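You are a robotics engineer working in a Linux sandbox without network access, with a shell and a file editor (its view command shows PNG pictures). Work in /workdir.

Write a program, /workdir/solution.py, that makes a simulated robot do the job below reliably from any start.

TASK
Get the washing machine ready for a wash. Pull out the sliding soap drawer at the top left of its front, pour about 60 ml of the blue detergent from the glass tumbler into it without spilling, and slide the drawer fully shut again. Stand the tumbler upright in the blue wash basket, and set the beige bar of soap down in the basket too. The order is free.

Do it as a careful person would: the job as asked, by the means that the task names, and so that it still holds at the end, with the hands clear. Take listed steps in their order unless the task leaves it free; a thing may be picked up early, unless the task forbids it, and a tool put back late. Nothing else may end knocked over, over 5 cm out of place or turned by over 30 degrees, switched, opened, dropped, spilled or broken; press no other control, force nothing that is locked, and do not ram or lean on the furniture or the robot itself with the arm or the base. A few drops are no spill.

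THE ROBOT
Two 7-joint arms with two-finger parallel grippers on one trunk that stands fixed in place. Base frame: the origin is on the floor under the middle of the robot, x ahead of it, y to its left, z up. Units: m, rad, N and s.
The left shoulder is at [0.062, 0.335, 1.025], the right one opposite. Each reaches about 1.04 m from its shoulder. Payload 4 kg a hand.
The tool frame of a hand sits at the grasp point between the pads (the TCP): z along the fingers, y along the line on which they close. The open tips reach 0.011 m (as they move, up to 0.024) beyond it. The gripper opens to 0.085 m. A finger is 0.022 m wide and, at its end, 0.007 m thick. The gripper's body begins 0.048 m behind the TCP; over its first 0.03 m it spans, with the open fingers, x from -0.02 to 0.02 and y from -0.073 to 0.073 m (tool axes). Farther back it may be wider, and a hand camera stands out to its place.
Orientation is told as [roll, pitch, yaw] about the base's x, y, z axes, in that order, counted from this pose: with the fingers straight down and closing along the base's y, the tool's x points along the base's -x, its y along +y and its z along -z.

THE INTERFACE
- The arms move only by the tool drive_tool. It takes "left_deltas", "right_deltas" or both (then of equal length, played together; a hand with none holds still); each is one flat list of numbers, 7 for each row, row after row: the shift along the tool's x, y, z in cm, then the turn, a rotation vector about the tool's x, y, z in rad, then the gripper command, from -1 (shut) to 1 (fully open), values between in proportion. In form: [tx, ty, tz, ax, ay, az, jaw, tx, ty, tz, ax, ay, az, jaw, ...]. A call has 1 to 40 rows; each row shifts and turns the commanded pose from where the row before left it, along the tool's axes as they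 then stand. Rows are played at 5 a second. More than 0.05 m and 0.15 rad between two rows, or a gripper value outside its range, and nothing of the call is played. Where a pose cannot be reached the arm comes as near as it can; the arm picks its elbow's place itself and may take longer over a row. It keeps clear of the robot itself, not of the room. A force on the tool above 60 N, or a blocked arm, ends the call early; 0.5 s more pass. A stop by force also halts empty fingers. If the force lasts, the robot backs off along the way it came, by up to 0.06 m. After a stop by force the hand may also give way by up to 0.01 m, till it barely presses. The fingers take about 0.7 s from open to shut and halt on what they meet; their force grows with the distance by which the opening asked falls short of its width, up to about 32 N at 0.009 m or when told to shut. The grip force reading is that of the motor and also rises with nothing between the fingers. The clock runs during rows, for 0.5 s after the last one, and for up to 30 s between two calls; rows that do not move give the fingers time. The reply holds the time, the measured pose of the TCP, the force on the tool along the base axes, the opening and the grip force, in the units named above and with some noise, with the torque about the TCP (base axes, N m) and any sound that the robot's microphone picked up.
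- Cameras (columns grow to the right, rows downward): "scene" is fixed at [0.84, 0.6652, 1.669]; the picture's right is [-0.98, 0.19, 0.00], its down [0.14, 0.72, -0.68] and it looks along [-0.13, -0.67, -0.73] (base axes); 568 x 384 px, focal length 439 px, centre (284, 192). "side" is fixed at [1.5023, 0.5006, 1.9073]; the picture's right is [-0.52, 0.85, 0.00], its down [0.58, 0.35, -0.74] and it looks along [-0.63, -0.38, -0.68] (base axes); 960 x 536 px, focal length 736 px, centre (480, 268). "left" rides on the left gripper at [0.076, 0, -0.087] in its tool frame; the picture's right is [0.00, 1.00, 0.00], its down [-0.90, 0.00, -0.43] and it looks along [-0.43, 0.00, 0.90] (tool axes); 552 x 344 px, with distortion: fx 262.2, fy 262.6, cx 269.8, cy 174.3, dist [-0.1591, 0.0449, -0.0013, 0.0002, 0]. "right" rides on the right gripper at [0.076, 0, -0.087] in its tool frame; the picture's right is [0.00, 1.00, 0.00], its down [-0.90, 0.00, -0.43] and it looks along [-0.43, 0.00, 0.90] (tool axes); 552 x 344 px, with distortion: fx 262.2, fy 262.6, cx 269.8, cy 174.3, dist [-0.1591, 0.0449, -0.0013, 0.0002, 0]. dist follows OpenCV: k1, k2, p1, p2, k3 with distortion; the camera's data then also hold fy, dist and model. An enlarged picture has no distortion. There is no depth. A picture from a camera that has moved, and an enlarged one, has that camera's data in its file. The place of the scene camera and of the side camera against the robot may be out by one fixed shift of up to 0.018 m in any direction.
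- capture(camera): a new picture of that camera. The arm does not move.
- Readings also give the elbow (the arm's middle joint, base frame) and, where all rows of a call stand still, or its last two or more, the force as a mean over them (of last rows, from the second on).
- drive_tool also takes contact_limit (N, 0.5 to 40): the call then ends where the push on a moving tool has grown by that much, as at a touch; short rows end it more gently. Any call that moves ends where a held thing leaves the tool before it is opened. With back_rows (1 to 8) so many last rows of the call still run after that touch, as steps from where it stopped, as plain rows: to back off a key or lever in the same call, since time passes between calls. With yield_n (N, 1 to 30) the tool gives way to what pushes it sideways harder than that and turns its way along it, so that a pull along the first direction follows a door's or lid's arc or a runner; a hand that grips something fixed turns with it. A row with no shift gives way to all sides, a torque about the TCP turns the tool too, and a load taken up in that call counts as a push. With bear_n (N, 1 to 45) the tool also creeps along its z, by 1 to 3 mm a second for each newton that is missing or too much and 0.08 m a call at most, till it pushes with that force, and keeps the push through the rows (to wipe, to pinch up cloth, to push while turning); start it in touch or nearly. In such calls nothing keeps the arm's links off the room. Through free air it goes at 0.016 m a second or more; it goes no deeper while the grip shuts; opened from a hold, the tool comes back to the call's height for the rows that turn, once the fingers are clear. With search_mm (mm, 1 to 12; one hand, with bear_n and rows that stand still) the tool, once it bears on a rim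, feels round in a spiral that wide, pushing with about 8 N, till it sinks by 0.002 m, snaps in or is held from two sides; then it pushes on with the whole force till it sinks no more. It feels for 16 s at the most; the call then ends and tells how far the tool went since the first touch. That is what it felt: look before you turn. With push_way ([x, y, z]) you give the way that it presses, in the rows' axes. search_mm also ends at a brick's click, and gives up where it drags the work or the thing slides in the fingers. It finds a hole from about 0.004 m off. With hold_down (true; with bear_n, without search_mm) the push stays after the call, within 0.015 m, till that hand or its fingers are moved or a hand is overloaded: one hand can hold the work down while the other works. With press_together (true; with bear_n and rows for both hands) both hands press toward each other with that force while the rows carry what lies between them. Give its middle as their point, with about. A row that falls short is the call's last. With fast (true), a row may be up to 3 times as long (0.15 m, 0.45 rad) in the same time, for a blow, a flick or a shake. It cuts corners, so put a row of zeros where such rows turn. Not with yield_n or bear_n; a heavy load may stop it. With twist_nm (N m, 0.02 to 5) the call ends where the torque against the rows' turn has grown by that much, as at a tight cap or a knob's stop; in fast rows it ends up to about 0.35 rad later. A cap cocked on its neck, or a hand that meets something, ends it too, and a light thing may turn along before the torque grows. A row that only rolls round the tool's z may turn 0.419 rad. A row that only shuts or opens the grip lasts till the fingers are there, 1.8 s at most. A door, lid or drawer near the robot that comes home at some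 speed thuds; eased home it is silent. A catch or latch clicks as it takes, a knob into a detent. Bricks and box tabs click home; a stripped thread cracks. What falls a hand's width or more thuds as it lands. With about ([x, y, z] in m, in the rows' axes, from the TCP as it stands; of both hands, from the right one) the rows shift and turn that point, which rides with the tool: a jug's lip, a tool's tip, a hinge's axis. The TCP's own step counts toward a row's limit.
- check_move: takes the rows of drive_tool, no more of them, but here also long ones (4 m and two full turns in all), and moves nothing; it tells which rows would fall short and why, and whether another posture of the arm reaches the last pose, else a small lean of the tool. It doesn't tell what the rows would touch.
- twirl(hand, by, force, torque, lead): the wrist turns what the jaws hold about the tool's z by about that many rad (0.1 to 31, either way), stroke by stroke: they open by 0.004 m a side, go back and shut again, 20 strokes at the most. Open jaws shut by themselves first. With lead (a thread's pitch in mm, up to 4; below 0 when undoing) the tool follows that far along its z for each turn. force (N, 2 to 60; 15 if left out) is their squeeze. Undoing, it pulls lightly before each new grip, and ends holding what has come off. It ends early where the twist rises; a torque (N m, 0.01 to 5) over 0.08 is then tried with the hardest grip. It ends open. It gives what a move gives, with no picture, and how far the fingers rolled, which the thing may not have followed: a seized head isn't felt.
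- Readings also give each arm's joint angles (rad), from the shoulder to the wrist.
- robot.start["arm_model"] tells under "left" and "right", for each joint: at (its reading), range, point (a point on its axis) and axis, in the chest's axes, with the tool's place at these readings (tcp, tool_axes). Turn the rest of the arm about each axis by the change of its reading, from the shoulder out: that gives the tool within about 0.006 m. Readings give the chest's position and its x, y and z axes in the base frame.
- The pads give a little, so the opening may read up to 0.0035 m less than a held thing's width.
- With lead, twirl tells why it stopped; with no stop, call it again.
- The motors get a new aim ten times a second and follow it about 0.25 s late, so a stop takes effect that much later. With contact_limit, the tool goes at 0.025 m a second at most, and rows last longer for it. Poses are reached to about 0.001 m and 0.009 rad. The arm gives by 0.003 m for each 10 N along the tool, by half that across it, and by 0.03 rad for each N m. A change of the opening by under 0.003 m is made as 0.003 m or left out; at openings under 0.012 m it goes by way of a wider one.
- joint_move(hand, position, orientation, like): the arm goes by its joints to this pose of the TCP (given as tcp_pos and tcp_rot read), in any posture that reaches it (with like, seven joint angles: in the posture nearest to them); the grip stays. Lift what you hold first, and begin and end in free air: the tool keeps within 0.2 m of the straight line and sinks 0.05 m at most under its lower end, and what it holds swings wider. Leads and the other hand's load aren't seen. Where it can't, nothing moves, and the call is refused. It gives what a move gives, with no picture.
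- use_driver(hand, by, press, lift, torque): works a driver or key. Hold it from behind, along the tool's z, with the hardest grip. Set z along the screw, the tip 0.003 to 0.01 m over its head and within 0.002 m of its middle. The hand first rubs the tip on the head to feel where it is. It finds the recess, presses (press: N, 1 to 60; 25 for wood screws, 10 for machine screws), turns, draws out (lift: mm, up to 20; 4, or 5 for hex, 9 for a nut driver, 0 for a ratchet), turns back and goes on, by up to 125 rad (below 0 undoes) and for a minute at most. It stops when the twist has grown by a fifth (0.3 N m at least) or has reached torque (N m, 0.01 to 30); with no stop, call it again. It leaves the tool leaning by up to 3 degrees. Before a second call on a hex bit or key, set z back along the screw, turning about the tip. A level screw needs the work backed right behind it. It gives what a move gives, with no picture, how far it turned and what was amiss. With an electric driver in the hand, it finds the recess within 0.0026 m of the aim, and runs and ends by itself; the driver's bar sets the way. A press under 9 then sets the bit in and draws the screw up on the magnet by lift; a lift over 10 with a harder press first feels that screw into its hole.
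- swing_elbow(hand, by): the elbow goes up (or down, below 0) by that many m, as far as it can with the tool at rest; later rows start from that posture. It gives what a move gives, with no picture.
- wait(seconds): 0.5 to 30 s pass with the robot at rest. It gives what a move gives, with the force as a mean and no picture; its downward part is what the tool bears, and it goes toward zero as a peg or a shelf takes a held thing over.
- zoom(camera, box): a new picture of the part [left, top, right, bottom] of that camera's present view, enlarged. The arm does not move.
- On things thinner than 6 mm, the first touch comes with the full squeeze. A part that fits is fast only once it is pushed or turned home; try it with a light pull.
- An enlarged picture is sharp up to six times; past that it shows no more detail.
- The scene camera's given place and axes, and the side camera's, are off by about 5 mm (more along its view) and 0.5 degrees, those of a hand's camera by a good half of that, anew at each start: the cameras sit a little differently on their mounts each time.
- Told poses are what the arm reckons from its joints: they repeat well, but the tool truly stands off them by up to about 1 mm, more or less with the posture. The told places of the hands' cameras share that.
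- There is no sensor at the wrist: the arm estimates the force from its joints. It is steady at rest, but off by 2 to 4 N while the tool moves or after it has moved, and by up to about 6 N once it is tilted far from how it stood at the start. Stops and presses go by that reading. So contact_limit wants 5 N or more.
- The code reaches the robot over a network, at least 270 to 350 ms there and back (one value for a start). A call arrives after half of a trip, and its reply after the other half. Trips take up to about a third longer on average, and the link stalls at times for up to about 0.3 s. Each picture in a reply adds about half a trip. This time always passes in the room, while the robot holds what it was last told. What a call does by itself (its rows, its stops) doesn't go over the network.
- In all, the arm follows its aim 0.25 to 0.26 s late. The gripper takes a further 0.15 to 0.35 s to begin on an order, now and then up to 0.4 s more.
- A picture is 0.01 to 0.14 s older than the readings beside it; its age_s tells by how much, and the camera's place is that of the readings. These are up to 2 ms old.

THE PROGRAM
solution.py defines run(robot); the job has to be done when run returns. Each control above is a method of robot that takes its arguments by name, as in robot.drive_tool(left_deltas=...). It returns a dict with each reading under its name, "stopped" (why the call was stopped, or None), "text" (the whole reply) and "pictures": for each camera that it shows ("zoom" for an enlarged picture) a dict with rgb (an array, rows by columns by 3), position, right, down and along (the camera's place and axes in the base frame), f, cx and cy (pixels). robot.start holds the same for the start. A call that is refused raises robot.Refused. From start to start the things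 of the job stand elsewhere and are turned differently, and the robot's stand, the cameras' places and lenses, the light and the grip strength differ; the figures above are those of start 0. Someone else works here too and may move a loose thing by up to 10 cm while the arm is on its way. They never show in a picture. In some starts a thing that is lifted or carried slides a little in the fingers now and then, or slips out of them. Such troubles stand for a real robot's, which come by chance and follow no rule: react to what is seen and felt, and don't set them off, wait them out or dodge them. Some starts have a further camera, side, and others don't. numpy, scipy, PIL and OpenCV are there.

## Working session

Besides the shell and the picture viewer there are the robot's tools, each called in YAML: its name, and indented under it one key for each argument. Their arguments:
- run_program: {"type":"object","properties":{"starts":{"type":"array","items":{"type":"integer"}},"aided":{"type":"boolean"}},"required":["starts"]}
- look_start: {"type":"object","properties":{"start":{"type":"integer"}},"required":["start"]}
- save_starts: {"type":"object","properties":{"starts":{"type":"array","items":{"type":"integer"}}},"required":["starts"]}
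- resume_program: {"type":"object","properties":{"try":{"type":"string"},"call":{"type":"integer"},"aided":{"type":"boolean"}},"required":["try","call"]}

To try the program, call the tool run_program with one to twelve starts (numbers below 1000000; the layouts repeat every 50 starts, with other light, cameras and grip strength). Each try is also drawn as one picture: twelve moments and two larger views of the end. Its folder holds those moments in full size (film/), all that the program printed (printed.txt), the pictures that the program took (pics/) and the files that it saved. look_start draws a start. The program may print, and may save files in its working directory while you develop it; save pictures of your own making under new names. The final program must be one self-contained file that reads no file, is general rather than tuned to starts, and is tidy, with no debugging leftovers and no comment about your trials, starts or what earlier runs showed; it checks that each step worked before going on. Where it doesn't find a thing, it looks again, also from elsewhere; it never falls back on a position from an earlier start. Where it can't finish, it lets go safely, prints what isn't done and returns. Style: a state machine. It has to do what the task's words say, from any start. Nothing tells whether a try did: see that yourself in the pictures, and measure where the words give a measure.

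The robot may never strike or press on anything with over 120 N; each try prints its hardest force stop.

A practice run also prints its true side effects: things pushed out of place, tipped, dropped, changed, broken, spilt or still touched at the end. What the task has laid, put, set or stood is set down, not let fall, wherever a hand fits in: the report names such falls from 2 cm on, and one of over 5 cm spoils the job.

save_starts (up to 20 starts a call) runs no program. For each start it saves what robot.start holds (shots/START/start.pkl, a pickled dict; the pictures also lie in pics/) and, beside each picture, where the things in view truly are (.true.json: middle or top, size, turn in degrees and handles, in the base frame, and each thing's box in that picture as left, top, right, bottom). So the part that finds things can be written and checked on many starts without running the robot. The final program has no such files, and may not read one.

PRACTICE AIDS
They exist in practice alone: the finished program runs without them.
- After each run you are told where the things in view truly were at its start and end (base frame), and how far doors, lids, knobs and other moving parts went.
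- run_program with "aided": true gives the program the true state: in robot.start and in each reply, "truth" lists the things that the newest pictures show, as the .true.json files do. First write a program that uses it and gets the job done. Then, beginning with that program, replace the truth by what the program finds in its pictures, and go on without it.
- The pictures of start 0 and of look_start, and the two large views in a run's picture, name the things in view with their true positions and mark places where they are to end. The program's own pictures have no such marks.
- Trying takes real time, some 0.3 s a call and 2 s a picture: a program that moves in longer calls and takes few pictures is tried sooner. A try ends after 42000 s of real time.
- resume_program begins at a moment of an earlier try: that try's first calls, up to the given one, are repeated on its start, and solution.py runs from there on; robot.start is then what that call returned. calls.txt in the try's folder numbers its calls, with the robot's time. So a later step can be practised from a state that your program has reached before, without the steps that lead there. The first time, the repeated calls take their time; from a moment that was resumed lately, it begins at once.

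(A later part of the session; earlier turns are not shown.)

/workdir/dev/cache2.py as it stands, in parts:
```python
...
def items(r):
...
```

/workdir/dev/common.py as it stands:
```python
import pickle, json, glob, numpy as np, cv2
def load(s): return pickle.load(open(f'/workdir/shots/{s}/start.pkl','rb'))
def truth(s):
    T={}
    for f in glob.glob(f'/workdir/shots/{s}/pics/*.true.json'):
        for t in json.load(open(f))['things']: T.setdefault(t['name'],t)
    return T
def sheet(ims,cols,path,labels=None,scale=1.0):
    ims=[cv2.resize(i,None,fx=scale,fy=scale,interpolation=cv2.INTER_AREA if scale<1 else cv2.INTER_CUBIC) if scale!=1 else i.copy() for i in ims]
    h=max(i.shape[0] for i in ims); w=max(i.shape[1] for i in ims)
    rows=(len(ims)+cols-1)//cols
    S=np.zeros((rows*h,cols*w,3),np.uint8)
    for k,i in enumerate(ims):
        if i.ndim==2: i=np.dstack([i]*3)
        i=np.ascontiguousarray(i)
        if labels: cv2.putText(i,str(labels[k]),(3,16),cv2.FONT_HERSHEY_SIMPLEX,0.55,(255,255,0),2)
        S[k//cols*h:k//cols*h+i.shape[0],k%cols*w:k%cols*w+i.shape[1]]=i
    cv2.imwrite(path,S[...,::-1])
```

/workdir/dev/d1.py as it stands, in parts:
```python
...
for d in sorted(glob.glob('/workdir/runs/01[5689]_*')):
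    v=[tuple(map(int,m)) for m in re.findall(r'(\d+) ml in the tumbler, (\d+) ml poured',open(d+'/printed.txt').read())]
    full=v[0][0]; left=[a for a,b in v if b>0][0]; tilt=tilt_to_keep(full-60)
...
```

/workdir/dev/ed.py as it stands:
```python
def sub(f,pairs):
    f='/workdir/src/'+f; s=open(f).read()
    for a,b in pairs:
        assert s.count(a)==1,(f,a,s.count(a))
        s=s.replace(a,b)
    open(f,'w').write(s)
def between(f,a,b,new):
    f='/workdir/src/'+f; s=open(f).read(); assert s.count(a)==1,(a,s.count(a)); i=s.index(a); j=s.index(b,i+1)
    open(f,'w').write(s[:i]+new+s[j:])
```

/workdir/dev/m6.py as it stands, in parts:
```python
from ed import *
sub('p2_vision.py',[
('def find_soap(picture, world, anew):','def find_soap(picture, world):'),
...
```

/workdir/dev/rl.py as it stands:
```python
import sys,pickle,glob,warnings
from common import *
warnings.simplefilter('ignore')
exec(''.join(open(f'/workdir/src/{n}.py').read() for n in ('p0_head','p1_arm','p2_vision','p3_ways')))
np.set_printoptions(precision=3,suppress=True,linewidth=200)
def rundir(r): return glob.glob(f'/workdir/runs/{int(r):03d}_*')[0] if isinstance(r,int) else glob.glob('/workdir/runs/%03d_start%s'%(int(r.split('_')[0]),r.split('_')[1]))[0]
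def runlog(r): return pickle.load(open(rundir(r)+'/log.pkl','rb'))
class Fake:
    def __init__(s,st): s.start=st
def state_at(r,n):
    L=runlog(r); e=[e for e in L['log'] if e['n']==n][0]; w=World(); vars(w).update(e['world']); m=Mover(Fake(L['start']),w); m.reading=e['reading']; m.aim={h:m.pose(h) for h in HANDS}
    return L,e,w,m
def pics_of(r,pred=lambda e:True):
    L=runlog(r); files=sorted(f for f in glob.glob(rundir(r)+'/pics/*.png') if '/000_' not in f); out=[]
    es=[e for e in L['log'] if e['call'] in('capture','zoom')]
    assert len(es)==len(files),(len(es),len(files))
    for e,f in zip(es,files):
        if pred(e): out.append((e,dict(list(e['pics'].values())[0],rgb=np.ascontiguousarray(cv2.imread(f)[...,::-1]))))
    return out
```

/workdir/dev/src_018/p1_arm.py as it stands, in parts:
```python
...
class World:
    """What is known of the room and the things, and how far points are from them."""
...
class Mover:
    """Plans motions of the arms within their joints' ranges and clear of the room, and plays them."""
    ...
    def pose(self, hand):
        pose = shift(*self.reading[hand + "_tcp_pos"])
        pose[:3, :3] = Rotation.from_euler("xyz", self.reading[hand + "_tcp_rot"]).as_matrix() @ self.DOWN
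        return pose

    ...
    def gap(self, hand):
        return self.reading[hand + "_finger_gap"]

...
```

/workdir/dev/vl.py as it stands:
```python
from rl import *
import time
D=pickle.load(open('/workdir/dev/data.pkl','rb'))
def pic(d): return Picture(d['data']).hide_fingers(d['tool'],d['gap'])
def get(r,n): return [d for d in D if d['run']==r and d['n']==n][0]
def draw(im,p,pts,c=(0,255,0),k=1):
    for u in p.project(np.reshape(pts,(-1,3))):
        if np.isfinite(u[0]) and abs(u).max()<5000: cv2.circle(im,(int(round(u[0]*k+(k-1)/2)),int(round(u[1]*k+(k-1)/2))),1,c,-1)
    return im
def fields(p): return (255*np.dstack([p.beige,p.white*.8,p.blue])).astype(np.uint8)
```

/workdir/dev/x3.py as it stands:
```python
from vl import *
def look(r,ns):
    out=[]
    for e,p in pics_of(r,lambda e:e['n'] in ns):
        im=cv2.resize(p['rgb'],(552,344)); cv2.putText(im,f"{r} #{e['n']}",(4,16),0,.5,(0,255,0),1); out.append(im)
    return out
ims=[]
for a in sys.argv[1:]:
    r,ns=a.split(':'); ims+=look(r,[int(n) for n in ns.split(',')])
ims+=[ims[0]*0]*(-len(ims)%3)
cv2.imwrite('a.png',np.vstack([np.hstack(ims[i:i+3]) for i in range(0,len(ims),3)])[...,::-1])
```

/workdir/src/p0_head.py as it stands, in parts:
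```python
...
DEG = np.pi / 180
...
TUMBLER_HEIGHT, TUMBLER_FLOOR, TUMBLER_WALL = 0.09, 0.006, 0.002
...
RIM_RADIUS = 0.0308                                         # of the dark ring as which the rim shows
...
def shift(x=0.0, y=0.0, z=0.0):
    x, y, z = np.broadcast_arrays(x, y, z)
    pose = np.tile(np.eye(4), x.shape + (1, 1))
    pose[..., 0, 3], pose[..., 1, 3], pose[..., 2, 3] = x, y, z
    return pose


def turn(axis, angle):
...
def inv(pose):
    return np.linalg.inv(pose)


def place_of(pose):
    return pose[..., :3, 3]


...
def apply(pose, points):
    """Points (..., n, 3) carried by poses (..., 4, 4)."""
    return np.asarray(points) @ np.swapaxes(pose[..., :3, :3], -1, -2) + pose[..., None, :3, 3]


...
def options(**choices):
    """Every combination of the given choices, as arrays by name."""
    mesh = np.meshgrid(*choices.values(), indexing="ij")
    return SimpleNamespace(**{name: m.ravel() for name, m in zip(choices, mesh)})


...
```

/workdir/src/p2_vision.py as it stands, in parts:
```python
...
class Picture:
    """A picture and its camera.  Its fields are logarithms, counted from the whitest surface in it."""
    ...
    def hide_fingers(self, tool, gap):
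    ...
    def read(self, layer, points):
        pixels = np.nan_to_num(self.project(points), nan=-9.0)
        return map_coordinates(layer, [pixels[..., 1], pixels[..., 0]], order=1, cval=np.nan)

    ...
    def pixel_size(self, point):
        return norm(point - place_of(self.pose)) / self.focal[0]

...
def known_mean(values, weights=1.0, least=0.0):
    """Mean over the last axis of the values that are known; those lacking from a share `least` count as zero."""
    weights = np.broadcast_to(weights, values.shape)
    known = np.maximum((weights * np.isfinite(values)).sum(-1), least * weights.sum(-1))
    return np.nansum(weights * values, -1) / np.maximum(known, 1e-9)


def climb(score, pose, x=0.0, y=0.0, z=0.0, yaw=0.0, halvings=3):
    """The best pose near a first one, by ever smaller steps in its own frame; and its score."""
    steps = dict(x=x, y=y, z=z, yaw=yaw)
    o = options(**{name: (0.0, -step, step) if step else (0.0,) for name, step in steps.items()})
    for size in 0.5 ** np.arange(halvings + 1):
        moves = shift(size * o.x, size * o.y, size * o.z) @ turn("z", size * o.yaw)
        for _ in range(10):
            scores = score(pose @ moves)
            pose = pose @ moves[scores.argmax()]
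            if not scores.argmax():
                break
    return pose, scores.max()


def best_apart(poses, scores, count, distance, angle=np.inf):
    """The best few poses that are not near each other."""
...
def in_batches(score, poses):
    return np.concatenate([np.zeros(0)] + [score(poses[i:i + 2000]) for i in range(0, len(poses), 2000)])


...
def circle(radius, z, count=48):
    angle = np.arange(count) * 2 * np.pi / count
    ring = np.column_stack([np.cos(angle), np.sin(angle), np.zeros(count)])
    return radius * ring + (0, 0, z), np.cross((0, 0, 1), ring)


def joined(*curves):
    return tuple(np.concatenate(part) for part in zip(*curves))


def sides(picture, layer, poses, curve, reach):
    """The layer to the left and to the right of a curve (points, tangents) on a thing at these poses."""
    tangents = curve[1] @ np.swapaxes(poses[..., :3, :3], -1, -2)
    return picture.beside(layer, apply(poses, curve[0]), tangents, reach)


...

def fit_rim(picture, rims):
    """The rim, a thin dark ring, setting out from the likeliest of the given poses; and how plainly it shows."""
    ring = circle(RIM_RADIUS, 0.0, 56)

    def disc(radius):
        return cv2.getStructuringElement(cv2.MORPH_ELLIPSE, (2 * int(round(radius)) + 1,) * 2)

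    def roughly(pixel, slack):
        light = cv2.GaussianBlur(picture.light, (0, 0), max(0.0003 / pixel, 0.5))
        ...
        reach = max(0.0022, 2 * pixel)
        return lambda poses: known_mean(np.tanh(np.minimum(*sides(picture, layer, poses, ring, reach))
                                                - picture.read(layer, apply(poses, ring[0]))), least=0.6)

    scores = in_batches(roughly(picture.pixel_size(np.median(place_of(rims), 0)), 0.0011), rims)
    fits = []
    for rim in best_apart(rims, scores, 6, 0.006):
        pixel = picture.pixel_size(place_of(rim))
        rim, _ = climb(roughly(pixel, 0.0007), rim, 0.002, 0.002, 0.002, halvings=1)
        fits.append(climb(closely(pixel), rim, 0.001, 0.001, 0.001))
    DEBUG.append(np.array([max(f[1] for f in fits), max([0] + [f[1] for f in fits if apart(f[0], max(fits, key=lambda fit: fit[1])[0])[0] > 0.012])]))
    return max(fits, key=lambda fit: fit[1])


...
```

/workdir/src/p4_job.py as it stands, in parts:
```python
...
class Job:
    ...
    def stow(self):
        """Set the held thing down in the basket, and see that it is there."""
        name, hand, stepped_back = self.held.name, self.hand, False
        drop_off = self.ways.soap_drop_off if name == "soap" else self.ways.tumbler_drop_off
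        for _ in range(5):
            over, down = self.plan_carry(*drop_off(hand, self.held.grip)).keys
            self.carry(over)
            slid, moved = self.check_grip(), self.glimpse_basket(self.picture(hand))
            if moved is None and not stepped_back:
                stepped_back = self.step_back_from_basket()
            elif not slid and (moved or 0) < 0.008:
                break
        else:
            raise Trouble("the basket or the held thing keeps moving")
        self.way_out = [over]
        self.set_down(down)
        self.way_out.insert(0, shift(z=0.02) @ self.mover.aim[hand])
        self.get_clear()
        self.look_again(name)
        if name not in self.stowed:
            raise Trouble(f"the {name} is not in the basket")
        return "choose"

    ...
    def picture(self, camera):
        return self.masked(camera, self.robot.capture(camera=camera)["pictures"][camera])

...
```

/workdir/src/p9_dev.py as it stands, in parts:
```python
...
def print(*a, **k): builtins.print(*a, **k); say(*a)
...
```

View /workdir/dev/a.png

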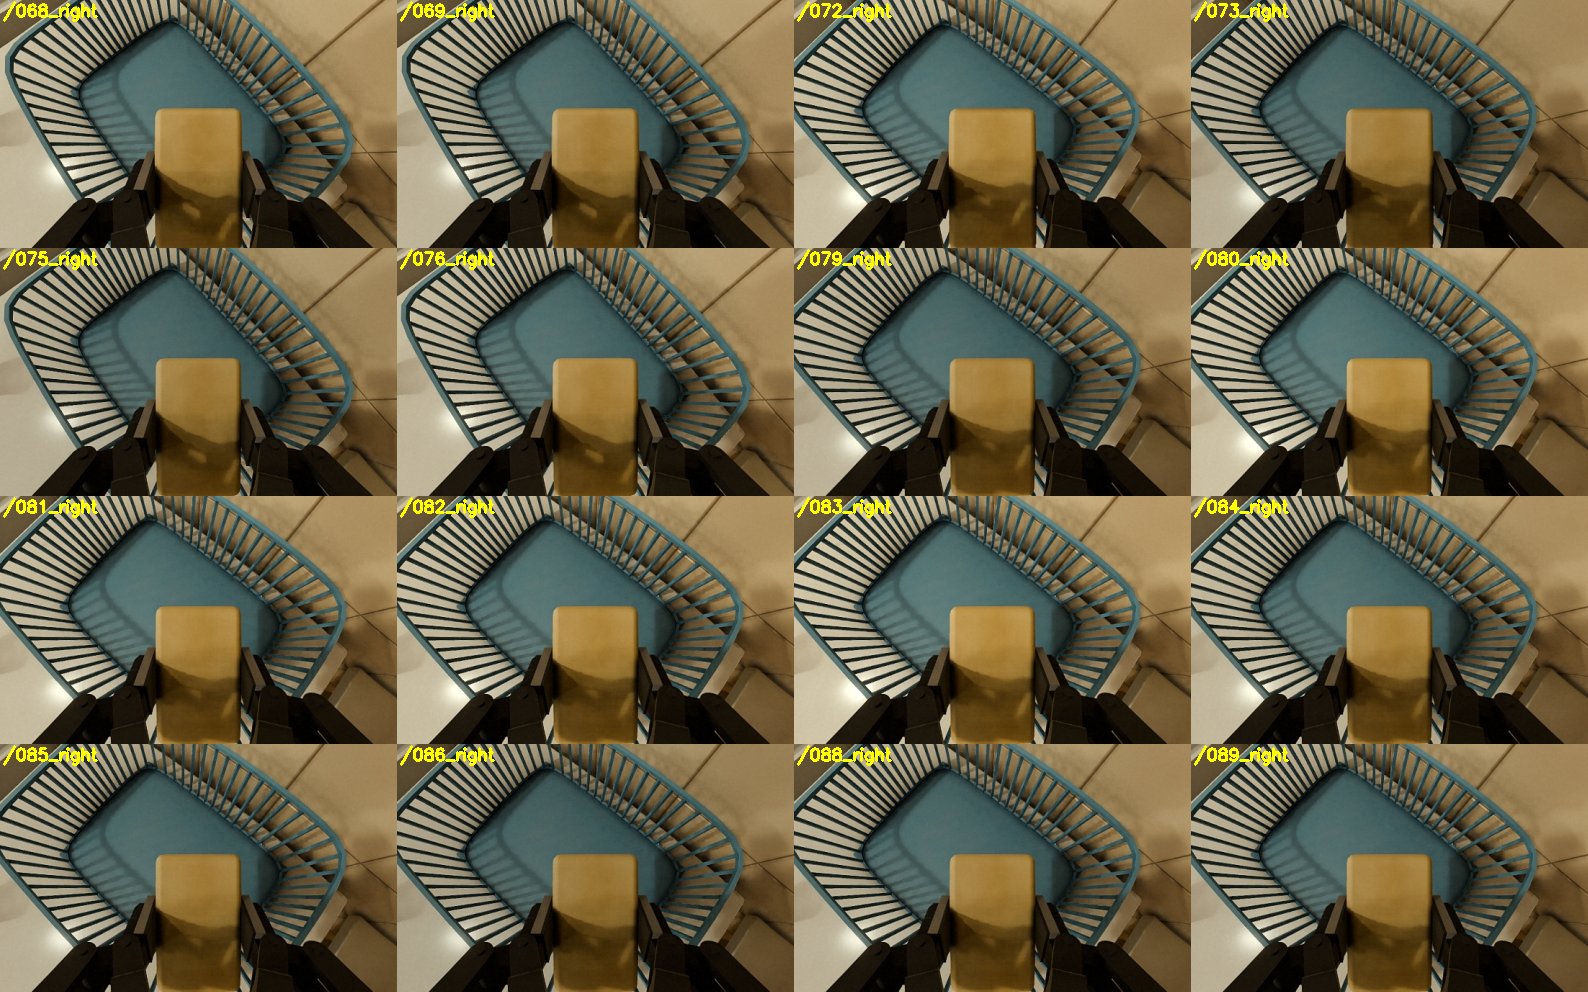

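```bash
cd /workdir/dev; python x3.py 21_94:82,88,90,93,97,99,130,134,136
```

```text
(no output)
```

View /workdir/dev/a.png

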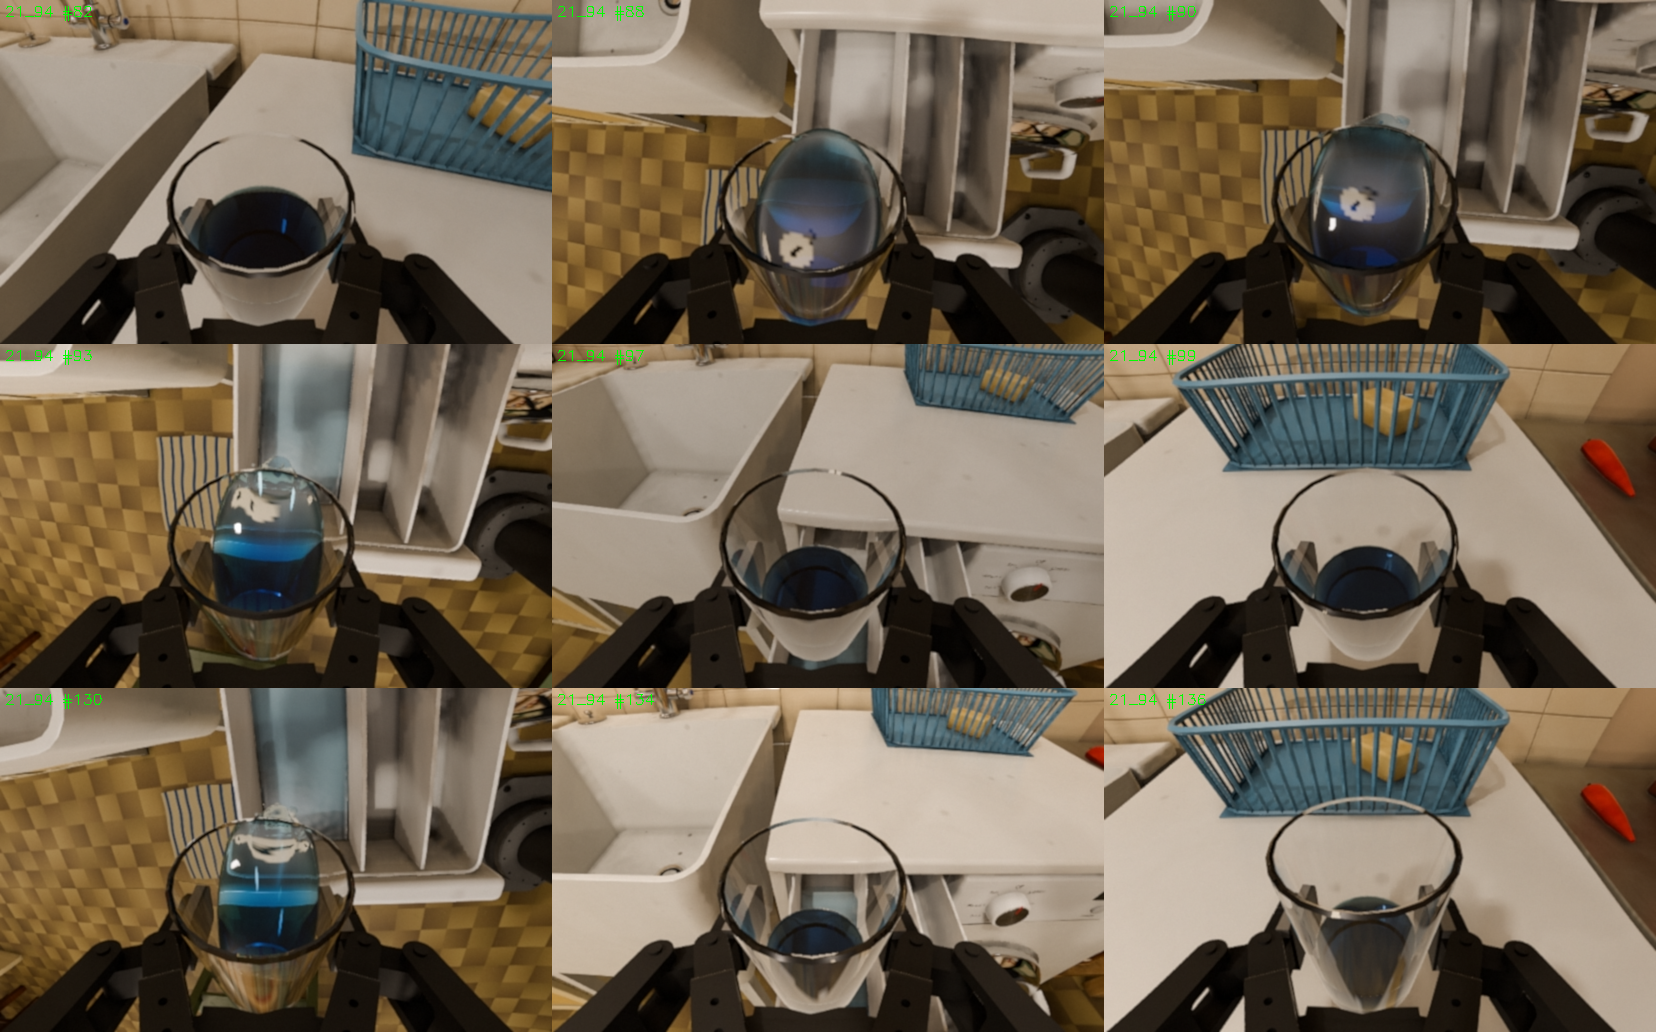

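```bash
cd /workdir/dev; cp -r ../src ../dev/src_020; python - <<'E'
from ed import *
sub('p2_vision.py',[
('def climb(score, pose, x=0.0, y=0.0, z=0.0, yaw=0.0, halvings=3):','def climb(score, pose, x=0.0, y=0.0, z=0.0, yaw=0.0, pitch=0.0, halvings=3):'),
('steps = dict(x=x, y=y, z=z, yaw=yaw)','steps = dict(x=x, y=y, z=z, yaw=yaw, pitch=pitch)'),
('@ turn("z", size * o.yaw)\n','@ turn("z", size * o.yaw) @ turn("y", size * o.pitch)\n'),
('def fit_rim(picture, rims):','def fit_rim(picture, rims, pitch=0.0):'),
('rim, 0.002, 0.002, 0.002, halvings=1)','rim, 0.002, 0.002, 0.002, pitch=2 * pitch, halvings=1)'),
('rim, 0.001, 0.001, 0.001))','rim, 0.001, 0.001, 0.001, pitch=pitch))'),
])
E
cat > h0.py <<'E'
# cache the in-hand pictures of all dev runs
from rl import *
import os
out=[]
for d in sorted(glob.glob('/workdir/runs/0[12]*_start*')):
    r=f"{int(os.path.basename(d)[:3])}_{d.split('start')[1]}"
    if int(r.split('_')[0])<15 or not os.path.exists(d+'/log.pkl'): continue
    L=runlog(r)
    try: P=pics_of(r,lambda e:'seen_in_hand' in e['stack'])
    except AssertionError as x: print(r,x); continue
    for e,p in P:
        h=e['hand']; m=Mover(Fake(L['start']),World()); m.reading=e['reading']
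        out.append(dict(run=r,n=e['n'],state=e['state'],stack=e['stack'],held=e['held'],tool=m.pose(h),gap=m.gap(h),data=p,size=e['world']['soap_size']))
pickle.dump(out,open('held.pkl','wb')); print(len(out),sum(o['held']['name']=='soap' for o in out))
E
python h0.py; nproc; free -g | head -2
```

```text
811 188
2
               total        used        free      shared  buff/cache   available
Mem:               3           0           1           0           1           3
```

```bash
cd /workdir/dev; cat > h1.py <<'E'
from rl import *
import time
H=[h for h in pickle.load(open('held.pkl','rb')) if h['held']['name']=='tumbler']
runs=sorted({h['run'] for h in H}); runs=runs[int(sys.argv[1])::2]
def fit(p,t):
    o = options(x=np.arange(-7,8)*0.002, y=(-0.002, 0, 0.002), z=np.arange(-8,5)*0.002, pitch=np.arange(-4,5)*5*DEG)
    return fit_rim(p, t @ shift(o.x, o.y, o.z + TUMBLER_HEIGHT) @ turn('y',o.pitch), 1.5*DEG)
R=[]
for h in H:
    if h['run'] not in runs: continue
    p=Picture(h['data']).hide_fingers(h['tool'],h['gap']); t=h['tool']@inv(h['held']['grip'])
    t0=time.time(); rim,s=fit(p,t); dt=time.time()-t0
    R.append(dict({k:v for k,v in h.items() if k!='data'},rim=inv(h['tool'])@rim,score=s,dt=dt))
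pickle.dump(R,open(f'h1_{sys.argv[1]}.pkl','wb'))
E
(OMP_NUM_THREADS=1 python h1.py 0 & OMP_NUM_THREADS=1 python h1.py 1; wait)
cat > h2.py <<'E'
from rl import *
import re
R=sum((pickle.load(open(f'h1_{i}.pkl','rb')) for i in (0,1)),[])
print(np.mean([r['dt'] for r in R]))
for run in sorted({r['run'] for r in R}):
    txt=open(rundir(run)+'/printed.txt').read(); doses=[m for m in re.findall(r'(\d+) ml poured',txt) if m!='0']
    line=''; 
    for r in [r for r in R if r['run']==run]:
        first='take' in r['stack'] and 'check_grip' not in r['stack']
        if first:
            ref=r['rim']; d=r['held']['grip']@ref; line+=f" | [{np.arctan2(d[0,2],d[2,2])/DEG:.0f}]"
        else:
            d=inv(ref)@r['rim']; line+=f" {r['state'][0] if r['state']=='pour' else ''}{np.arctan2(d[0,2],d[2,2])/DEG:.0f}"+('?' if r['score']<.45 else '')
    print(run,','.join(doses),line.replace('-0','0'))
E
python h2.py
```

```text
0.3475540281298838
15_50 61  | [11] -1? -1 p-14 p-11 p-10 p-9 p-9 -8 -9 | [-1] 1 -1 2
15_53 63  | [-1] 0 1 p-1 p2 p-1 p3 p3 7 4 | [-12] 7 1 8 6
15_55 62  | [8] 0 0 p-1 p-9 p-9 p-8 p-6 1 -9 | [0] -10 0 -4
15_64 58  | [-1] 1 2 p-2 p-1 p1 p0 p1 6 1 | [-4] 0 -1 5 7
15_81 59  | [-3] 13 -4 p-1 p1 p5 p5 p5 -1 2 | [-3] 0 -5 5 6 5
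15_98 59  | [-1] 2 2 p-2 p1 p-1 p1 p1 -1 1 | [-3] 0 1 -1
16_51 61  | [-1] 12? 13 p-1 p1 p2 p4 p7 -1 3 | [-4] 3 -3 4
16_56 51,66  | [-1] -1 -2 p-2 p1 p1 p0 p-1 -3 12? | [9] 0 -1 | [7] -13 4 p0 p-8 p-12 p-11 p-7 -8 3 | [-2] 2 -5 8
16_58 61  | [11] -10 -12 p-4 p-10 p-12 p-7 p-10 -2 -17 | [-14] 11 6 5
16_60 60  | [-4] 0 0 p8 p5 p4 p4 p3 12 7 | [-14] -1
16_62 60  | [-2] 1 2 p-2 p2 p0 p3 p1 -1 0 | [4] 8 9 4 1
16_69 60  | [3] -1? -10? p-5 p-4 p-3 p-3 p-3 3 9? | [-8] 2 -7 18
16_71 60  | [-3] 2 0 p1 p3 p0 p10 p4 2 1 | [-2] -1 -21 -25
16_87 60  | [-2] 0 0 p-2 p1 p-1 p3 p4 0 11 | [0] -2 -2 -2 -4
18_52 63  | [-1] 0 0 p-1 p0 p-2 p3 p2 1 -4 | [-2] 0 0 2 1
18_54 61  | [-2] 0 11 p-1 p0 p0 p6 p3 0 12 | [-2] 0 2 1
18_57 56  | [-4] 0 -3 p0 p5 p5 p12? p6 12 6 | [-2] -2 2 3 0 2
18_59 57  | [-3] 0 1 p-1 p1 p2 p3 p3 6 11 | [-1] -1 0 -1 1
18_61 51,57  | [9] -11 -11 p-10 p-9 p-9 p-1 p-9 -12 -8 | [9] 0 -5 p-6 p-8 p-9 p-8 p-9 -2 -16 -11? 2 | [-1] -1 -3 0
18_63 61  | [-1] 0 0 p2 p2 p-1 p4 p3 1 4? | [0] 0 -3 | [-1] 0 0 -1 1
18_65 58  | [-3] 0 0 p-1 p2 p2 p8 p4 6 12 | [-8] 2 3 -2 3
18_66 61  | [-1] 3 3 p-2 p1 p0 p1 p1 -1 8 8 -4 | [-3] -1 -2 -38
18_67 61  | [0] 0 0 p-1 p0 p-2 p1 p0 5 9 | [-2] 0 1 2 2 0
18_68 58  | [-7] 0 1 p4 p5 p6 p6 p6 10 7 | [-4] 0 3 1
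19_70 60  | [-3] 1 1 p7 p3 p3 p4 p3 8 -1 | [-4] 2 2 2 -19
19_72 57  | [-1] 0 1 p1 p2 p-1 p2 p2 -1 4 | [-1] -1 -1 0 1
19_73 61  | [-2] 0 0 p0 p2 p1 p4 p1 1 9 | [0] 0 1 0 1
19_74 54,65  | [0] 0 0 p-3 p-1 p-1 p1 p2 -1 9 | [8] 3 3 p-9 p-8 p-10 p-9 p-7 -9 -7 | [-1] 0 1 2 0
19_75 60  | [-3] 0 0 p9 p4 p-1 p9 p4 3 13 | [0] 0 -2 0
19_76 59  | [-2] 0 0 p0 p2 p-1 p4 p0 1 12 | [0] -2 -2 -2 -1
19_77 63  | [-1] -2 -2 p-2 p0 p-1 p2 p2 -1 11? | [0] -4 -4 0 -3 -4
19_78 60  | [-1] 0 1 p1 p1 p0 p2 p-9? 0 -4? | [-4] 1 -1 2
19_79 60  | [-3] 0 -1 p1 p3 p0 p4 p2 8 -2 | [1] -1 -2 -1 -2
19_80 55  | [7] 0 0 p0 p-6 p-8 p-8 p-6 -3 4 | [-2] -2 -4 -5 0
19_82 54,62  | [-1] 0 9 | [-3] 1 1 p1 p2 p2 p4? p2? 11 3 | [-1] 1 1 p9 p2 p0 p-1 p0 0 9 10 9 | [-2] 0 -2 -10 -3
19_83 54  | [11] -17? -17 p0 p-10 p-6 p-10 p-11 -10 -18 | [-26] 21 20 22
21_93 61  | [-7] 9 9 p6 p7 p8 p15? p7 10 19? | [0] 0 1 0 -1
21_94 45,70  | [-2] 1 1 p0 p4 p1 p1 p-2 -4 0 | [-4] 1 -1 p1 p2 p1 p3 p5 9 16 17 12 | [3] -3 -6 -6 -8
```

```bash
cd /workdir/dev; cat > h3.py <<'E'
from vl import *
del D
H={(h['run'],h['n']):h for h in pickle.load(open('held.pkl','rb')) if h['held']['name']=='tumbler'}
R=sum((pickle.load(open(f'h1_{i}.pkl','rb')) for i in (0,1)),[])
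ims=[];lab=[]
for a in sys.argv[1:]:
    run,k=a.split(':'); r=[r for r in R if r['run']==run][int(k)]; h=H[run,r['n']]; p=Picture(h['data'])
    im=cv2.resize(h['data']['rgb'],None,fx=2,fy=2,interpolation=cv2.INTER_CUBIC)
    draw(im,p,apply(h['tool']@r['rim'],circle(RIM_RADIUS,0,20)[0]),k=2)
    ims.append(im[180:660,300:780]); d=r['held']['grip']@r['rim']; lab.append(f"{a} {np.arctan2(d[0,2],d[2,2])/DEG:.0f} {r['score']:.2f}")
sheet(ims,4,'a.png',lab,0.85)
E
python h3.py 19_76:0 19_76:9 19_75:3 19_75:6 18_54:2 15_50:0 15_50:3 16_58:1 21_94:2 21_94:7 21_94:8 21_94:19
```

```text
(no output)
```

View /workdir/dev/a.png

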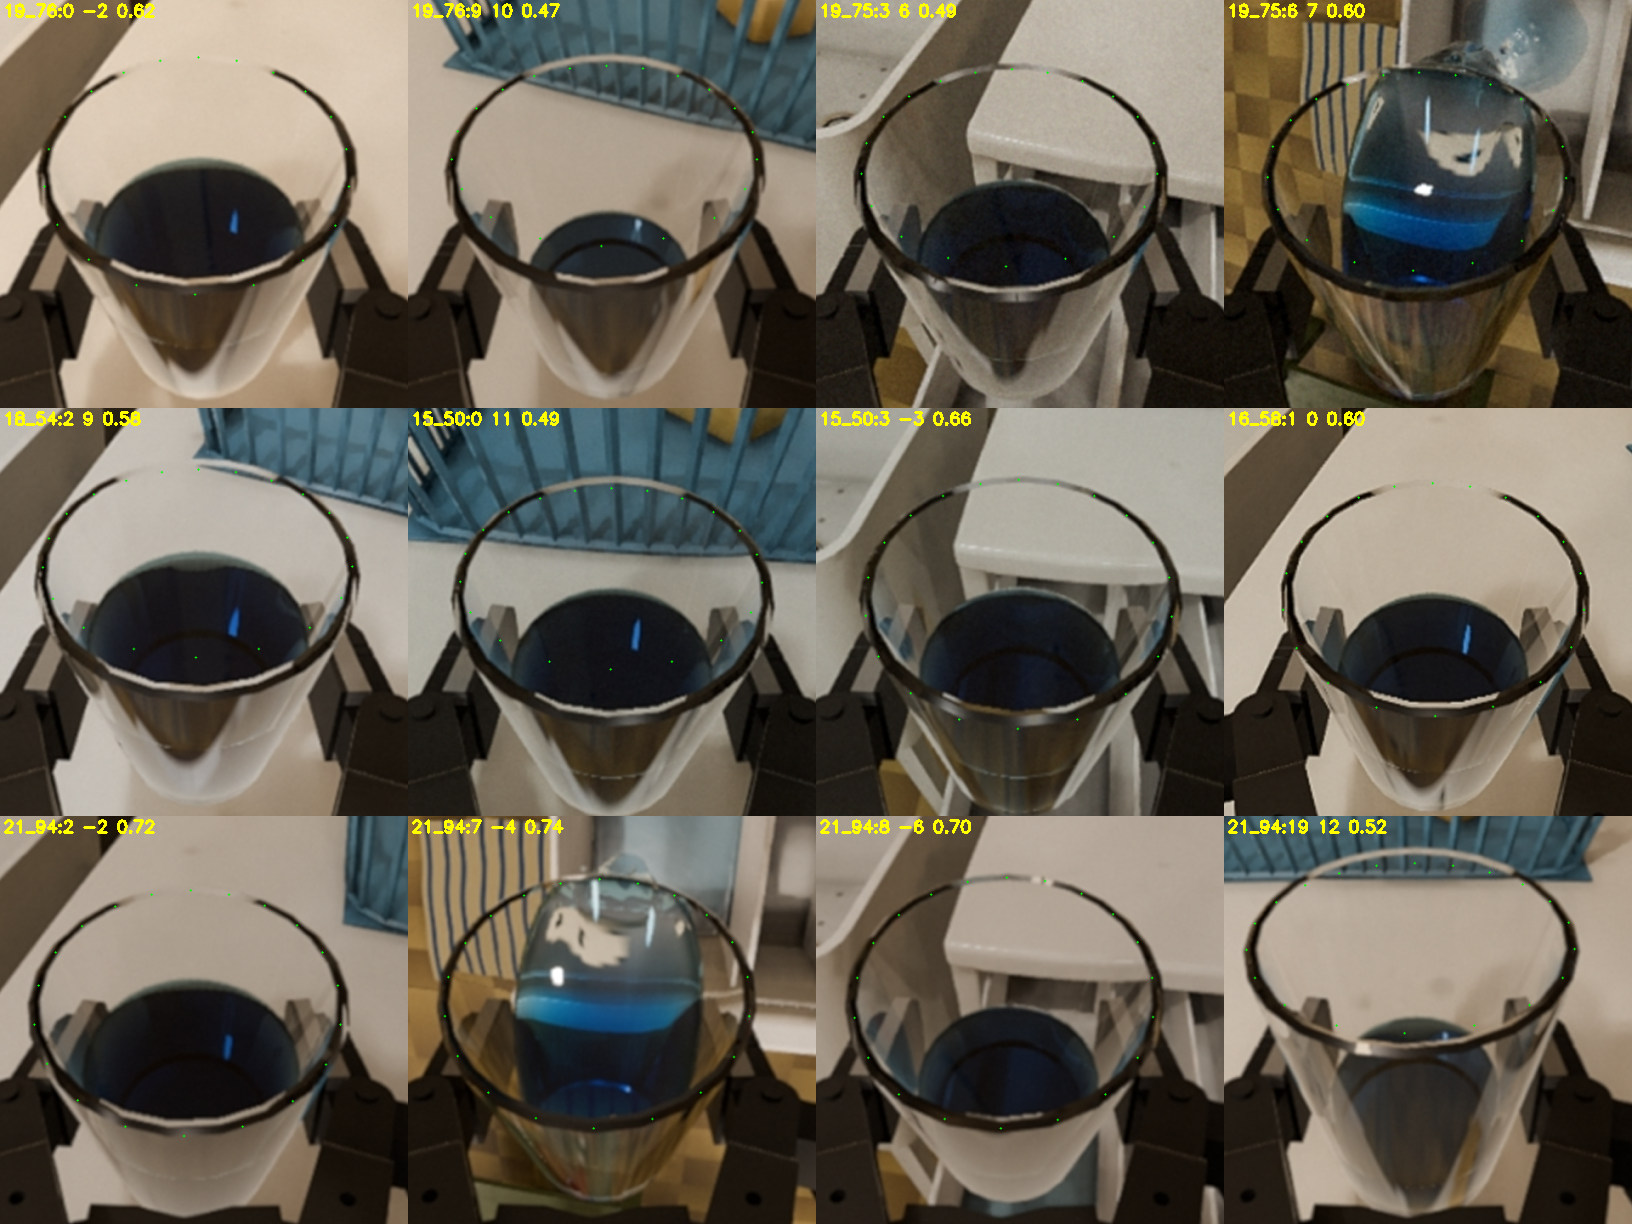

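```bash
cd /workdir/dev; cat > h1.py <<'E'
from rl import *
import time
H=[h for h in pickle.load(open('held.pkl','rb')) if h['held']['name']=='tumbler']
runs=sorted({h['run'] for h in H}); runs=runs[int(sys.argv[1])::2]
RI,RO,S=[float(a) for a in sys.argv[2:5]]
def band_score(picture, reach, pixel):
    layer = cv2.GaussianBlur(picture.light,(0,0),max(0.5*reach/pixel,0.6))
    ring=joined(circle(RI,0,48),circle(RO,0,48))
    def score(poses):
        return known_mean(np.tanh(np.abs(np.subtract(*sides(picture,layer,poses,ring,reach)))/S),least=0.8)
    return score
def fit(p,t):
    pixel=p.pixel_size(place_of(t@shift(z=TUMBLER_HEIGHT)))
    rim,s0=fit_rim(p,(lambda o:t@shift(o.x,o.y,o.z+TUMBLER_HEIGHT))(options(x=np.arange(-7,8)*0.002, y=(-0.002, 0, 0.002), z=np.arange(-10,5)*0.002)))
    o = options(x=np.arange(-5,6)*0.001, z=np.arange(-5,6)*0.001, pitch=np.arange(-9,10)*2.5*DEG)
    rims=rim@shift(o.x,0,o.z)@turn('y',o.pitch)
    sc=band_score(p,0.0007,pixel)
    fits=[climb(sc,r,0.0006,0.0006,0.0006,pitch=1*DEG,halvings=1) for r in best_apart(rims,in_batches(sc,rims),6,0.002,4*DEG)]
    return max(fits,key=lambda f:f[1])+(rim,s0)
R=[]
for h in H:
    if h['run'] not in runs: continue
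    p=Picture(h['data']).hide_fingers(h['tool'],h['gap']); t=h['tool']@inv(h['held']['grip'])
    t0=time.time(); rim,s,rim0,s0=fit(p,t); dt=time.time()-t0
    R.append(dict({k:v for k,v in h.items() if k!='data'},rim=inv(h['tool'])@rim,score=s,dt=dt,rim0=inv(h['tool'])@rim0,s0=s0))
pickle.dump(R,open(f'h1_{sys.argv[1]}.pkl','wb'))
E
cat > hh.sh <<'E'
(OMP_NUM_THREADS=1 python h1.py 0 $@ & OMP_NUM_THREADS=1 python h1.py 1 $@; wait); python h2.py
E
sed -i "s/r\['score'\]<.45/r['score']<.4/" h2.py; bash hh.sh 0.0303 0.0325 0.4
```

```text
0.25685767989671443
15_50 61  | [0] 0 1 p-1 p-1 p0 p-1 p0 -1 -1 | [-1] 1 -3 0
15_53 63  | [1] 0 0 p-2 p-2 p-3 p-3 p-2 -3 -2 | [-6] 5 5 9 5
15_55 62  | [-1] 0 0 p1 p0 p0 p-2 p0 0 0 | [1] 0 2 3
15_64 58  | [1] -1 -2 p-1 p-2 p-4 p-4 p-2 -1 -4 | [-4] 0 1 7 5
15_81 59  | [1] 0 0 p-1 p-3 p-3 p-3 p-4 -2 -1 | [-4] 1 3 4 4 6
15_98 59  | [-2] -1 -1 p2 p1 p1 p-2 p1 0 -1 | [-2] 0 -2 0
16_51 61  | [0] -2 0 p0 p0 p-1 p-1 p1 -1 -1 | [-2] 0 4 4
16_56 51,66  | [2] -1 -1 p-2 p-2 p-4 p-2 p-6 -6 -4 | [-2] 2 -10 | [2] -1 -1 p-1 p-2 p-3 p-2 p-3 -1 0 | [-25] -2 -2 -1
16_58 61  | [2] 0 0 p-1 p-3 p-3 p-4 p-5 -1 -3 | [-1] 3 4 2
16_60 60  | [2] 0 0 p-2 p-3 p-4 p-4 p-3 -2 -2 | [-10] 4
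16_62 60  | [1] 1 0 p-1 p-3 p-2 p-3 p-4 -5 -5 | [1] -4 0 -1 0
16_69 60  | [-2] 0 -1 p3 p1 p0 p-1 p0 2 0 | [-13] 1 11 -2
16_71 60  | [1] 0 0 p0 p-2 p-3 p-3 p-1 0 -3 | [3] -2 -1 -2
16_87 60  | [2] 0 -1 p-2 p-3 p-4 p-3 p-3 -3 -2 | [-4] 0 3 4 5
18_52 63  | [3] -1 -1 p-3 p-3 p-4 p-3 p-3 -3 -3 | [-1] 0 -1 0 1
18_54 61  | [2] -5 -2 p-2 p-3 p-4 p-4 p-4 -3 -1 | [0] -1 -2 -2
18_57 56  | [-2] 0 0 p2 p-1 p-2 p0 p3 0 1 | [0] 0 0 -1 -2 -1
18_59 57  | [-2] 1 1 p3 p0 p0 p1 p-1 2 2 | [-3] 0 1 0 0
18_61 51,57  | [-1] 0 0 p1 p1 p0 p0 p-2 -2 -2 | [0] -1 0 p0 p-1 p0 p-1 p-2 1 4 4 4 | [-4] 0 1 1
18_63 61  | [1] 0 0 p1 p0 p0 p0 p-2 -1 -2 | [-3] 0 -3 | [-4] 0 2 0 5
18_65 58  | [1] 0 0 p-1 p-2 p-4 p-3 p-4 -1 -1 | [-4] -1 0 4 3
18_66 61  | [0] -2 -1 p0 p0 p0 p-3 p0 -3 -1 -1 -1 | [-5] 0 1 5
18_67 61  | [2] -4 -4 p-2 p-4 p-4 p-4 p-5 -3 -3 | [-1] -3 -3 -2 0 0
18_68 58  | [0] 1 -1 p1 p0 p-3 p-3 p-3 -1 2 | [-4] 2 3 0
19_70 60  | [0] 0 0 p1 p-1 p0 p-3 p-1 -1 -1 | [-3] -1 0 4 3
19_72 57  | [-2] 0 0 p4 p1 p1 p0 p2 1 1 | [-2] 0 0 0 -1
19_73 61  | [2] -1 0 p-1 p-3 p-3 p-4 p-3 -2 -1 | [-1] 0 -1 0 0
19_74 54,65  | [3] -1 -1 p-2 p-2 p-4 p-5 p-5 -3 0 | [1] -1 0 p0 p-2 p-2 p-4 p-3 -8 -5 | [-3] 0 1 0 0
19_75 60  | [0] -1 -1 p0 p0 p-2 p-2 p-1 0 -1 | [-2] 2 0 3
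19_76 59  | [2] 0 0 p-1 p-3 p-2 p-3 p-2 -1 -1 | [-4] 0 1 3 4
19_77 63  | [-2] -1 0 p3 p1 p0 p-1 p0 0 0 | [-1] 1 2 1 0 1
19_78 60  | [2] 0 -3 p0 p-2 p-4 p-4 p-3 -1 -2 | [-4] 0 0 3
19_79 60  | [1] 0 -1 p-2 p-2 p-3 p-4 p-4 -3 -2 | [-2] -1 1 0 0
19_80 55  | [0] 0 2 p1 p-1 p-2 p2 p-2 -1 -2 | [-3] -1 0 2 1
19_82 54,62  | [0] 0 -6 | [2] -1 -1 p-2 p-2 p-2 p-3 p-4 -2 0 | [2] 0 0 p-1 p-2 p-2 p-3 p-3 -1 2 2 3 | [-3] 0 2 -2 1
19_83 54  | [0] 0 -1 p-2 p-2 p-3 p-1 p-2 -3 -3 | [0] -2 1 1
21_93 61  | [0] 0 0 p1 p-1 p-1 p-1 p-1 1 -1 | [-1] 0 -1 0 0
21_94 45,70  | [1] 2 0 p-1 p-1 p-2 p-6 p-5 -4 -7 | [1] 0 -3 p-1 p-1 p-2 p-2 p-2 -2 3 4 2 | [-2] -1 -2 0 -1
```

```bash
cd /workdir/dev; cat > h4.py <<'E'
# radial profile of edge strength round the rim, by sector, at the fitted poses
from rl import *
H={(h['run'],h['n']):h for h in pickle.load(open('held.pkl','rb')) if h['held']['name']=='tumbler'}
R=sum((pickle.load(open(f'h1_{i}.pkl','rb')) for i in (0,1)),[])
rad=np.arange(0.027,0.036,0.0003); acc=[]
for r in R:
    if abs(np.arcsin(r['held']['grip'][2,2]))>27*DEG or r['state']=='pour': continue
    h=H[r['run'],r['n']]; p=Picture(h['data']); lay=cv2.GaussianBlur(p.light,(0,0),.6)
    acc.append([np.tanh(np.abs(np.subtract(*sides(p,lay,h['tool']@r['rim'],circle(x,0,48),0.0004)))/.4) for x in rad])
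A=np.nanmean(acc,0); print((rad*1000).round(1))
for k in range(0,25,3): print(k*7.5,(100*(A[:,k]+A[:,-k])/2).round().astype(int))
E
python h4.py
```

```text
[27.  27.3 27.6 27.9 28.2 28.5 28.8 29.1 29.4 29.7 30.  30.3 30.6 30.9 31.2 31.5 31.8 32.1 32.4 32.7 33.  33.3 33.6 33.9 34.2 34.5 34.8 35.1 35.4 35.7]
0.0 [ 5  4  4  5  7 10 16 25 35 42 44 44 40 31 21 20 32 40 44 46 42 36 29 22 15 11  9  8  8  8]
22.5 [ 6  5  5  6  7  9 14 23 33 40 44 43 39 31 20 19 30 38 43 45 43 37 29 21 15 10  8  7  6  6]
45.0 [ 5  6  6  6  6  8 13 26 48 71 87 92 93 85 66 56 77 91 93 90 81 63 39 22 13  9  7  7  7  7]
67.5 [ 6  6  6  6  6  7 10 20 38 62 84 94 95 85 72 69 83 95 95 88 71 48 29 16 10  8  8  7  7  7]
90.0 [ 7  6  6  6  5  6  7 14 27 49 73 91 94 87 74 64 69 86 92 89 80 64 41 21  9  6  7  7  7  7]
112.5 [14 13 13 12 12 12 13 15 26 48 77 95 95 84 78 87 91 83 69 58 59 50 34 20 14 12 13 14 15 15]
135.0 [26 27 28 30 32 33 34 33 37 50 70 91 95 88 70 57 55 62 80 89 83 69 52 43 34 28 28 27 27 27]
157.5 [14 13 13 13 13 15 20 25 34 46 63 76 75 69 61 64 61 64 70 72 72 62 47 34 26 25 24 23 21 18]
180.0 [10 11 10 10 13 16 22 30 43 53 71 87 80 74 62 57 60 61 59 48 45 43 31 22 13 11 11 11 11 10]
```

```bash
cd /workdir/dev; python - <<'E'
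s=open('h1.py').read()
s=s.replace("    return max(fits,key=lambda f:f[1])+(rim,s0)","    sc=band_score(p,0.0004,pixel)\n    fits=[climb(sc,r,0.0004,0.0004,0.0004,pitch=0.7*DEG,halvings=1) for r,_ in fits]\n    return max(fits,key=lambda f:f[1])+(rim,s0)")
s=s.replace("np.subtract(*sides(picture,layer,poses,ring,reach)))/S),least=0.8)","np.subtract(*sides(picture,layer,poses,ring,reach)))/S),W,least=0.8)").replace("def band_score","W=np.r_[np.ones(48),0.5*np.ones(48)]\ndef band_score")
open('h1.py','w').write(s)
s=open('h2.py').read()
s=s.replace("""+('?' if""","""+(lambda t:f"({t[0]:.0f},{t[2]:.0f})" if np.hypot(t[0],t[2])>3 else '')(1000*(place_of(r['rim'])-place_of(ref)))+('?' if""")
open('h2.py','w').write(s)
E
bash hh.sh 0.0304 0.0325 0.3
```

```text
0.29297409317849343
15_50 61  | [0] 0 0 p1 p0 p-1 p0 p-1 -1 0 | [0] 0 1 0
15_53 63  | [0] 0 0 p0 p0 p-2 p-2 p-2 0 0 | [-6] -1 -3 -5 -5
15_55 62  | [-1] 0 0 p1 p0 p1 p-1 p0 1 0 | [1] -11 -12 -18(-1,-3)
15_64 58  | [1] -3 -3 p-1 p-1 p-3 p0 p-2 -1 -3 | [-3] 0 2 5(6,1) 6(7,1)
15_81 59  | [0] 0 -1 p0 p-1 p-1 p-2 p-1 0 -2 | [0] -1 0 2(3,3) 1(2,3) 2(2,3)
15_98 59  | [-1] 0 0 p1 p1 p0 p0 p0 0 -3 | [2] 0 -3 -2
16_51 61  | [0] -4 0 p-1 p-1 p-1 p-1 p0 0 -1 | [0] -2 -2 -1
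16_56 51,66  | [-2] 1 0 p3 p3 p1 p-1 p-1(3,0) 0 1(3,1) | [0] 0 -10(-13,-12) | [1] -1 -1 p-1 p-1 p-1 p-1 p-3 -1 -1 | [-27] 0 0 -1
16_58 61  | [1] 0 -1 p0 p-1 p-2 p-2 p-2 -1 -1 | [1] 1 2 -7
16_60 60  | [1] 0 0 p-1 p-2 p-2 p-3 p-3(-2,3) -2 -3 | [-10] 2
16_62 60  | [1] 0 -1 p0 p-2 p-2 p-3 p-3 -4 -5 | [-3] 0 2 3 0
16_69 60  | [-2] 0 0 p3 p2 p1 p-1 p0 1 0 | [-11] 1 -2 -3
16_71 60  | [0] 0 0 p0 p0 p-3 p-1 p-1 -2 -2 | [-1] 0 0 0
16_87 60  | [2] 0 -2 p-2 p-3 p-4 p-4 p-3 -3 -2 | [0] 1 0 1 0
18_52 63  | [1] 0 0 p-1 p-1(6,2) p-1(7,2) p-2(7,3) p-2(7,3) 0(6,1) -1(6,1) | [0] 1 0 1 1
18_54 61  | [1] -6 0 p0 p-1 p-2 p-3 p-2 -1 -2 | [1] 0 0 -1
18_57 56  | [0] 0 0 p-1 p-2 p0 p-2 p0 -1 -1 | [1] -2 -3 0 0 1
18_59 57  | [-1] -1 0 p-1 p0 p0 p-2 p0(2,-2) 1 1 | [2] 0 0 -2 0
18_61 51,57  | [0] -2 0 p0 p0 p0 p0 p-1 -3 -4 | [1] 0 0 p0 p-1 p0 p0 p-2 0 3(7,2) 3(7,2) 4(7,2) | [-3] 4 3 0
18_63 61  | [-1] 0 0 p1 p1 p1 p-1 p0 0 0 | [-2] 0 2(-9,4) | [1] -3 -1 -1 1
18_65 58  | [-1] 0 0 p1 p0 p0 p-1 p-2 -1 0 | [1] 0 -3 -1 0
18_66 61  | [-1] 1 0 p1 p1 p2 p-1 p0 -1(5,0) 1(10,0) 1(10,0) 1(10,1) | [-4] 0 0 3
18_67 61  | [0] -1 0 p0 p-1 p-1 p-1 p-2 -1 0 | [1] -1 -1 -1 0 -1
18_68 58  | [0] 0 0 p0 p0 p0 p-2 p-1 0 0 | [-2] 2 1 -1
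19_70 60  | [0] 0 0 p0 p-1 p-1 p-2 p-2 -1 -1 | [-4] 3 1 0 5
19_72 57  | [-2] 1 0 p2 p1 p0 p0 p0 0 1 | [2] 0 -4 -3 -1
19_73 61  | [1] 1 1 p-1 p-1 p-2 p-2 p-2 -1 -2 | [-2] 4 3 3 3
19_74 54,65  | [2] -3 -3 p-2 p-2 p-3 p-3 p-4 -2 0 | [1] -1 -1 p-2 p-1 p-2 p-2 p-2 -7(5,1) -5(6,0) | [-2] 0 0 1 0
19_75 60  | [0] 0 0 p-1 p0 p-2 p-1 p-1 1 -1 | [1] 0 0 0
19_76 59  | [1] 0 0 p0 p-1 p-2 p-2 p-2 -1 -1 | [2] 0 -2 -1 -1
19_77 63  | [0] 0 0 p0 p0 p-1 p-2 p-1 -1 0 | [1] 0 0 0 -1 0
19_78 60  | [-1] 0 0 p1 p0 p-1 p-1 p0 0 0 | [1] -2 0 -1
19_79 60  | [1] 1 -1 p0 p-2 p-2 p-3 p-3 -2 -1 | [0] 0 0 1 1
19_80 55  | [0] 0 0 p0 p0 p-3 p1 p-2 0 -1 | [-2] -1 3 3 1
19_82 54,62  | [-1] -1 -5(-13,-15) | [0] 0 2 p1 p0 p-1 p0 p-1 0 -1 | [0] 1 0 p0 p-1 p-1 p-1 p-1 0 2(7,0) 2(7,0) 2(7,0) | [-2] 0 3 3 1
19_83 54  | [0] -1 0 p1 p-1 p1 p-1 p-2 -3 -2 | [0] 0 1 -1
21_93 61  | [-1] -1 0 p0 p0 p-1 p-1 p0 1 0 | [1] 0 -3 0 0
21_94 45,70  | [2] 0 0 p0 p-2 p-2 p-7 p-6 -5 -6 | [1] 1 -1 p0 p-2 p-1 p-2 p-1 -1 4(11,3) 4(11,2) 0(12,4) | [-4] 0 0 1 2
```

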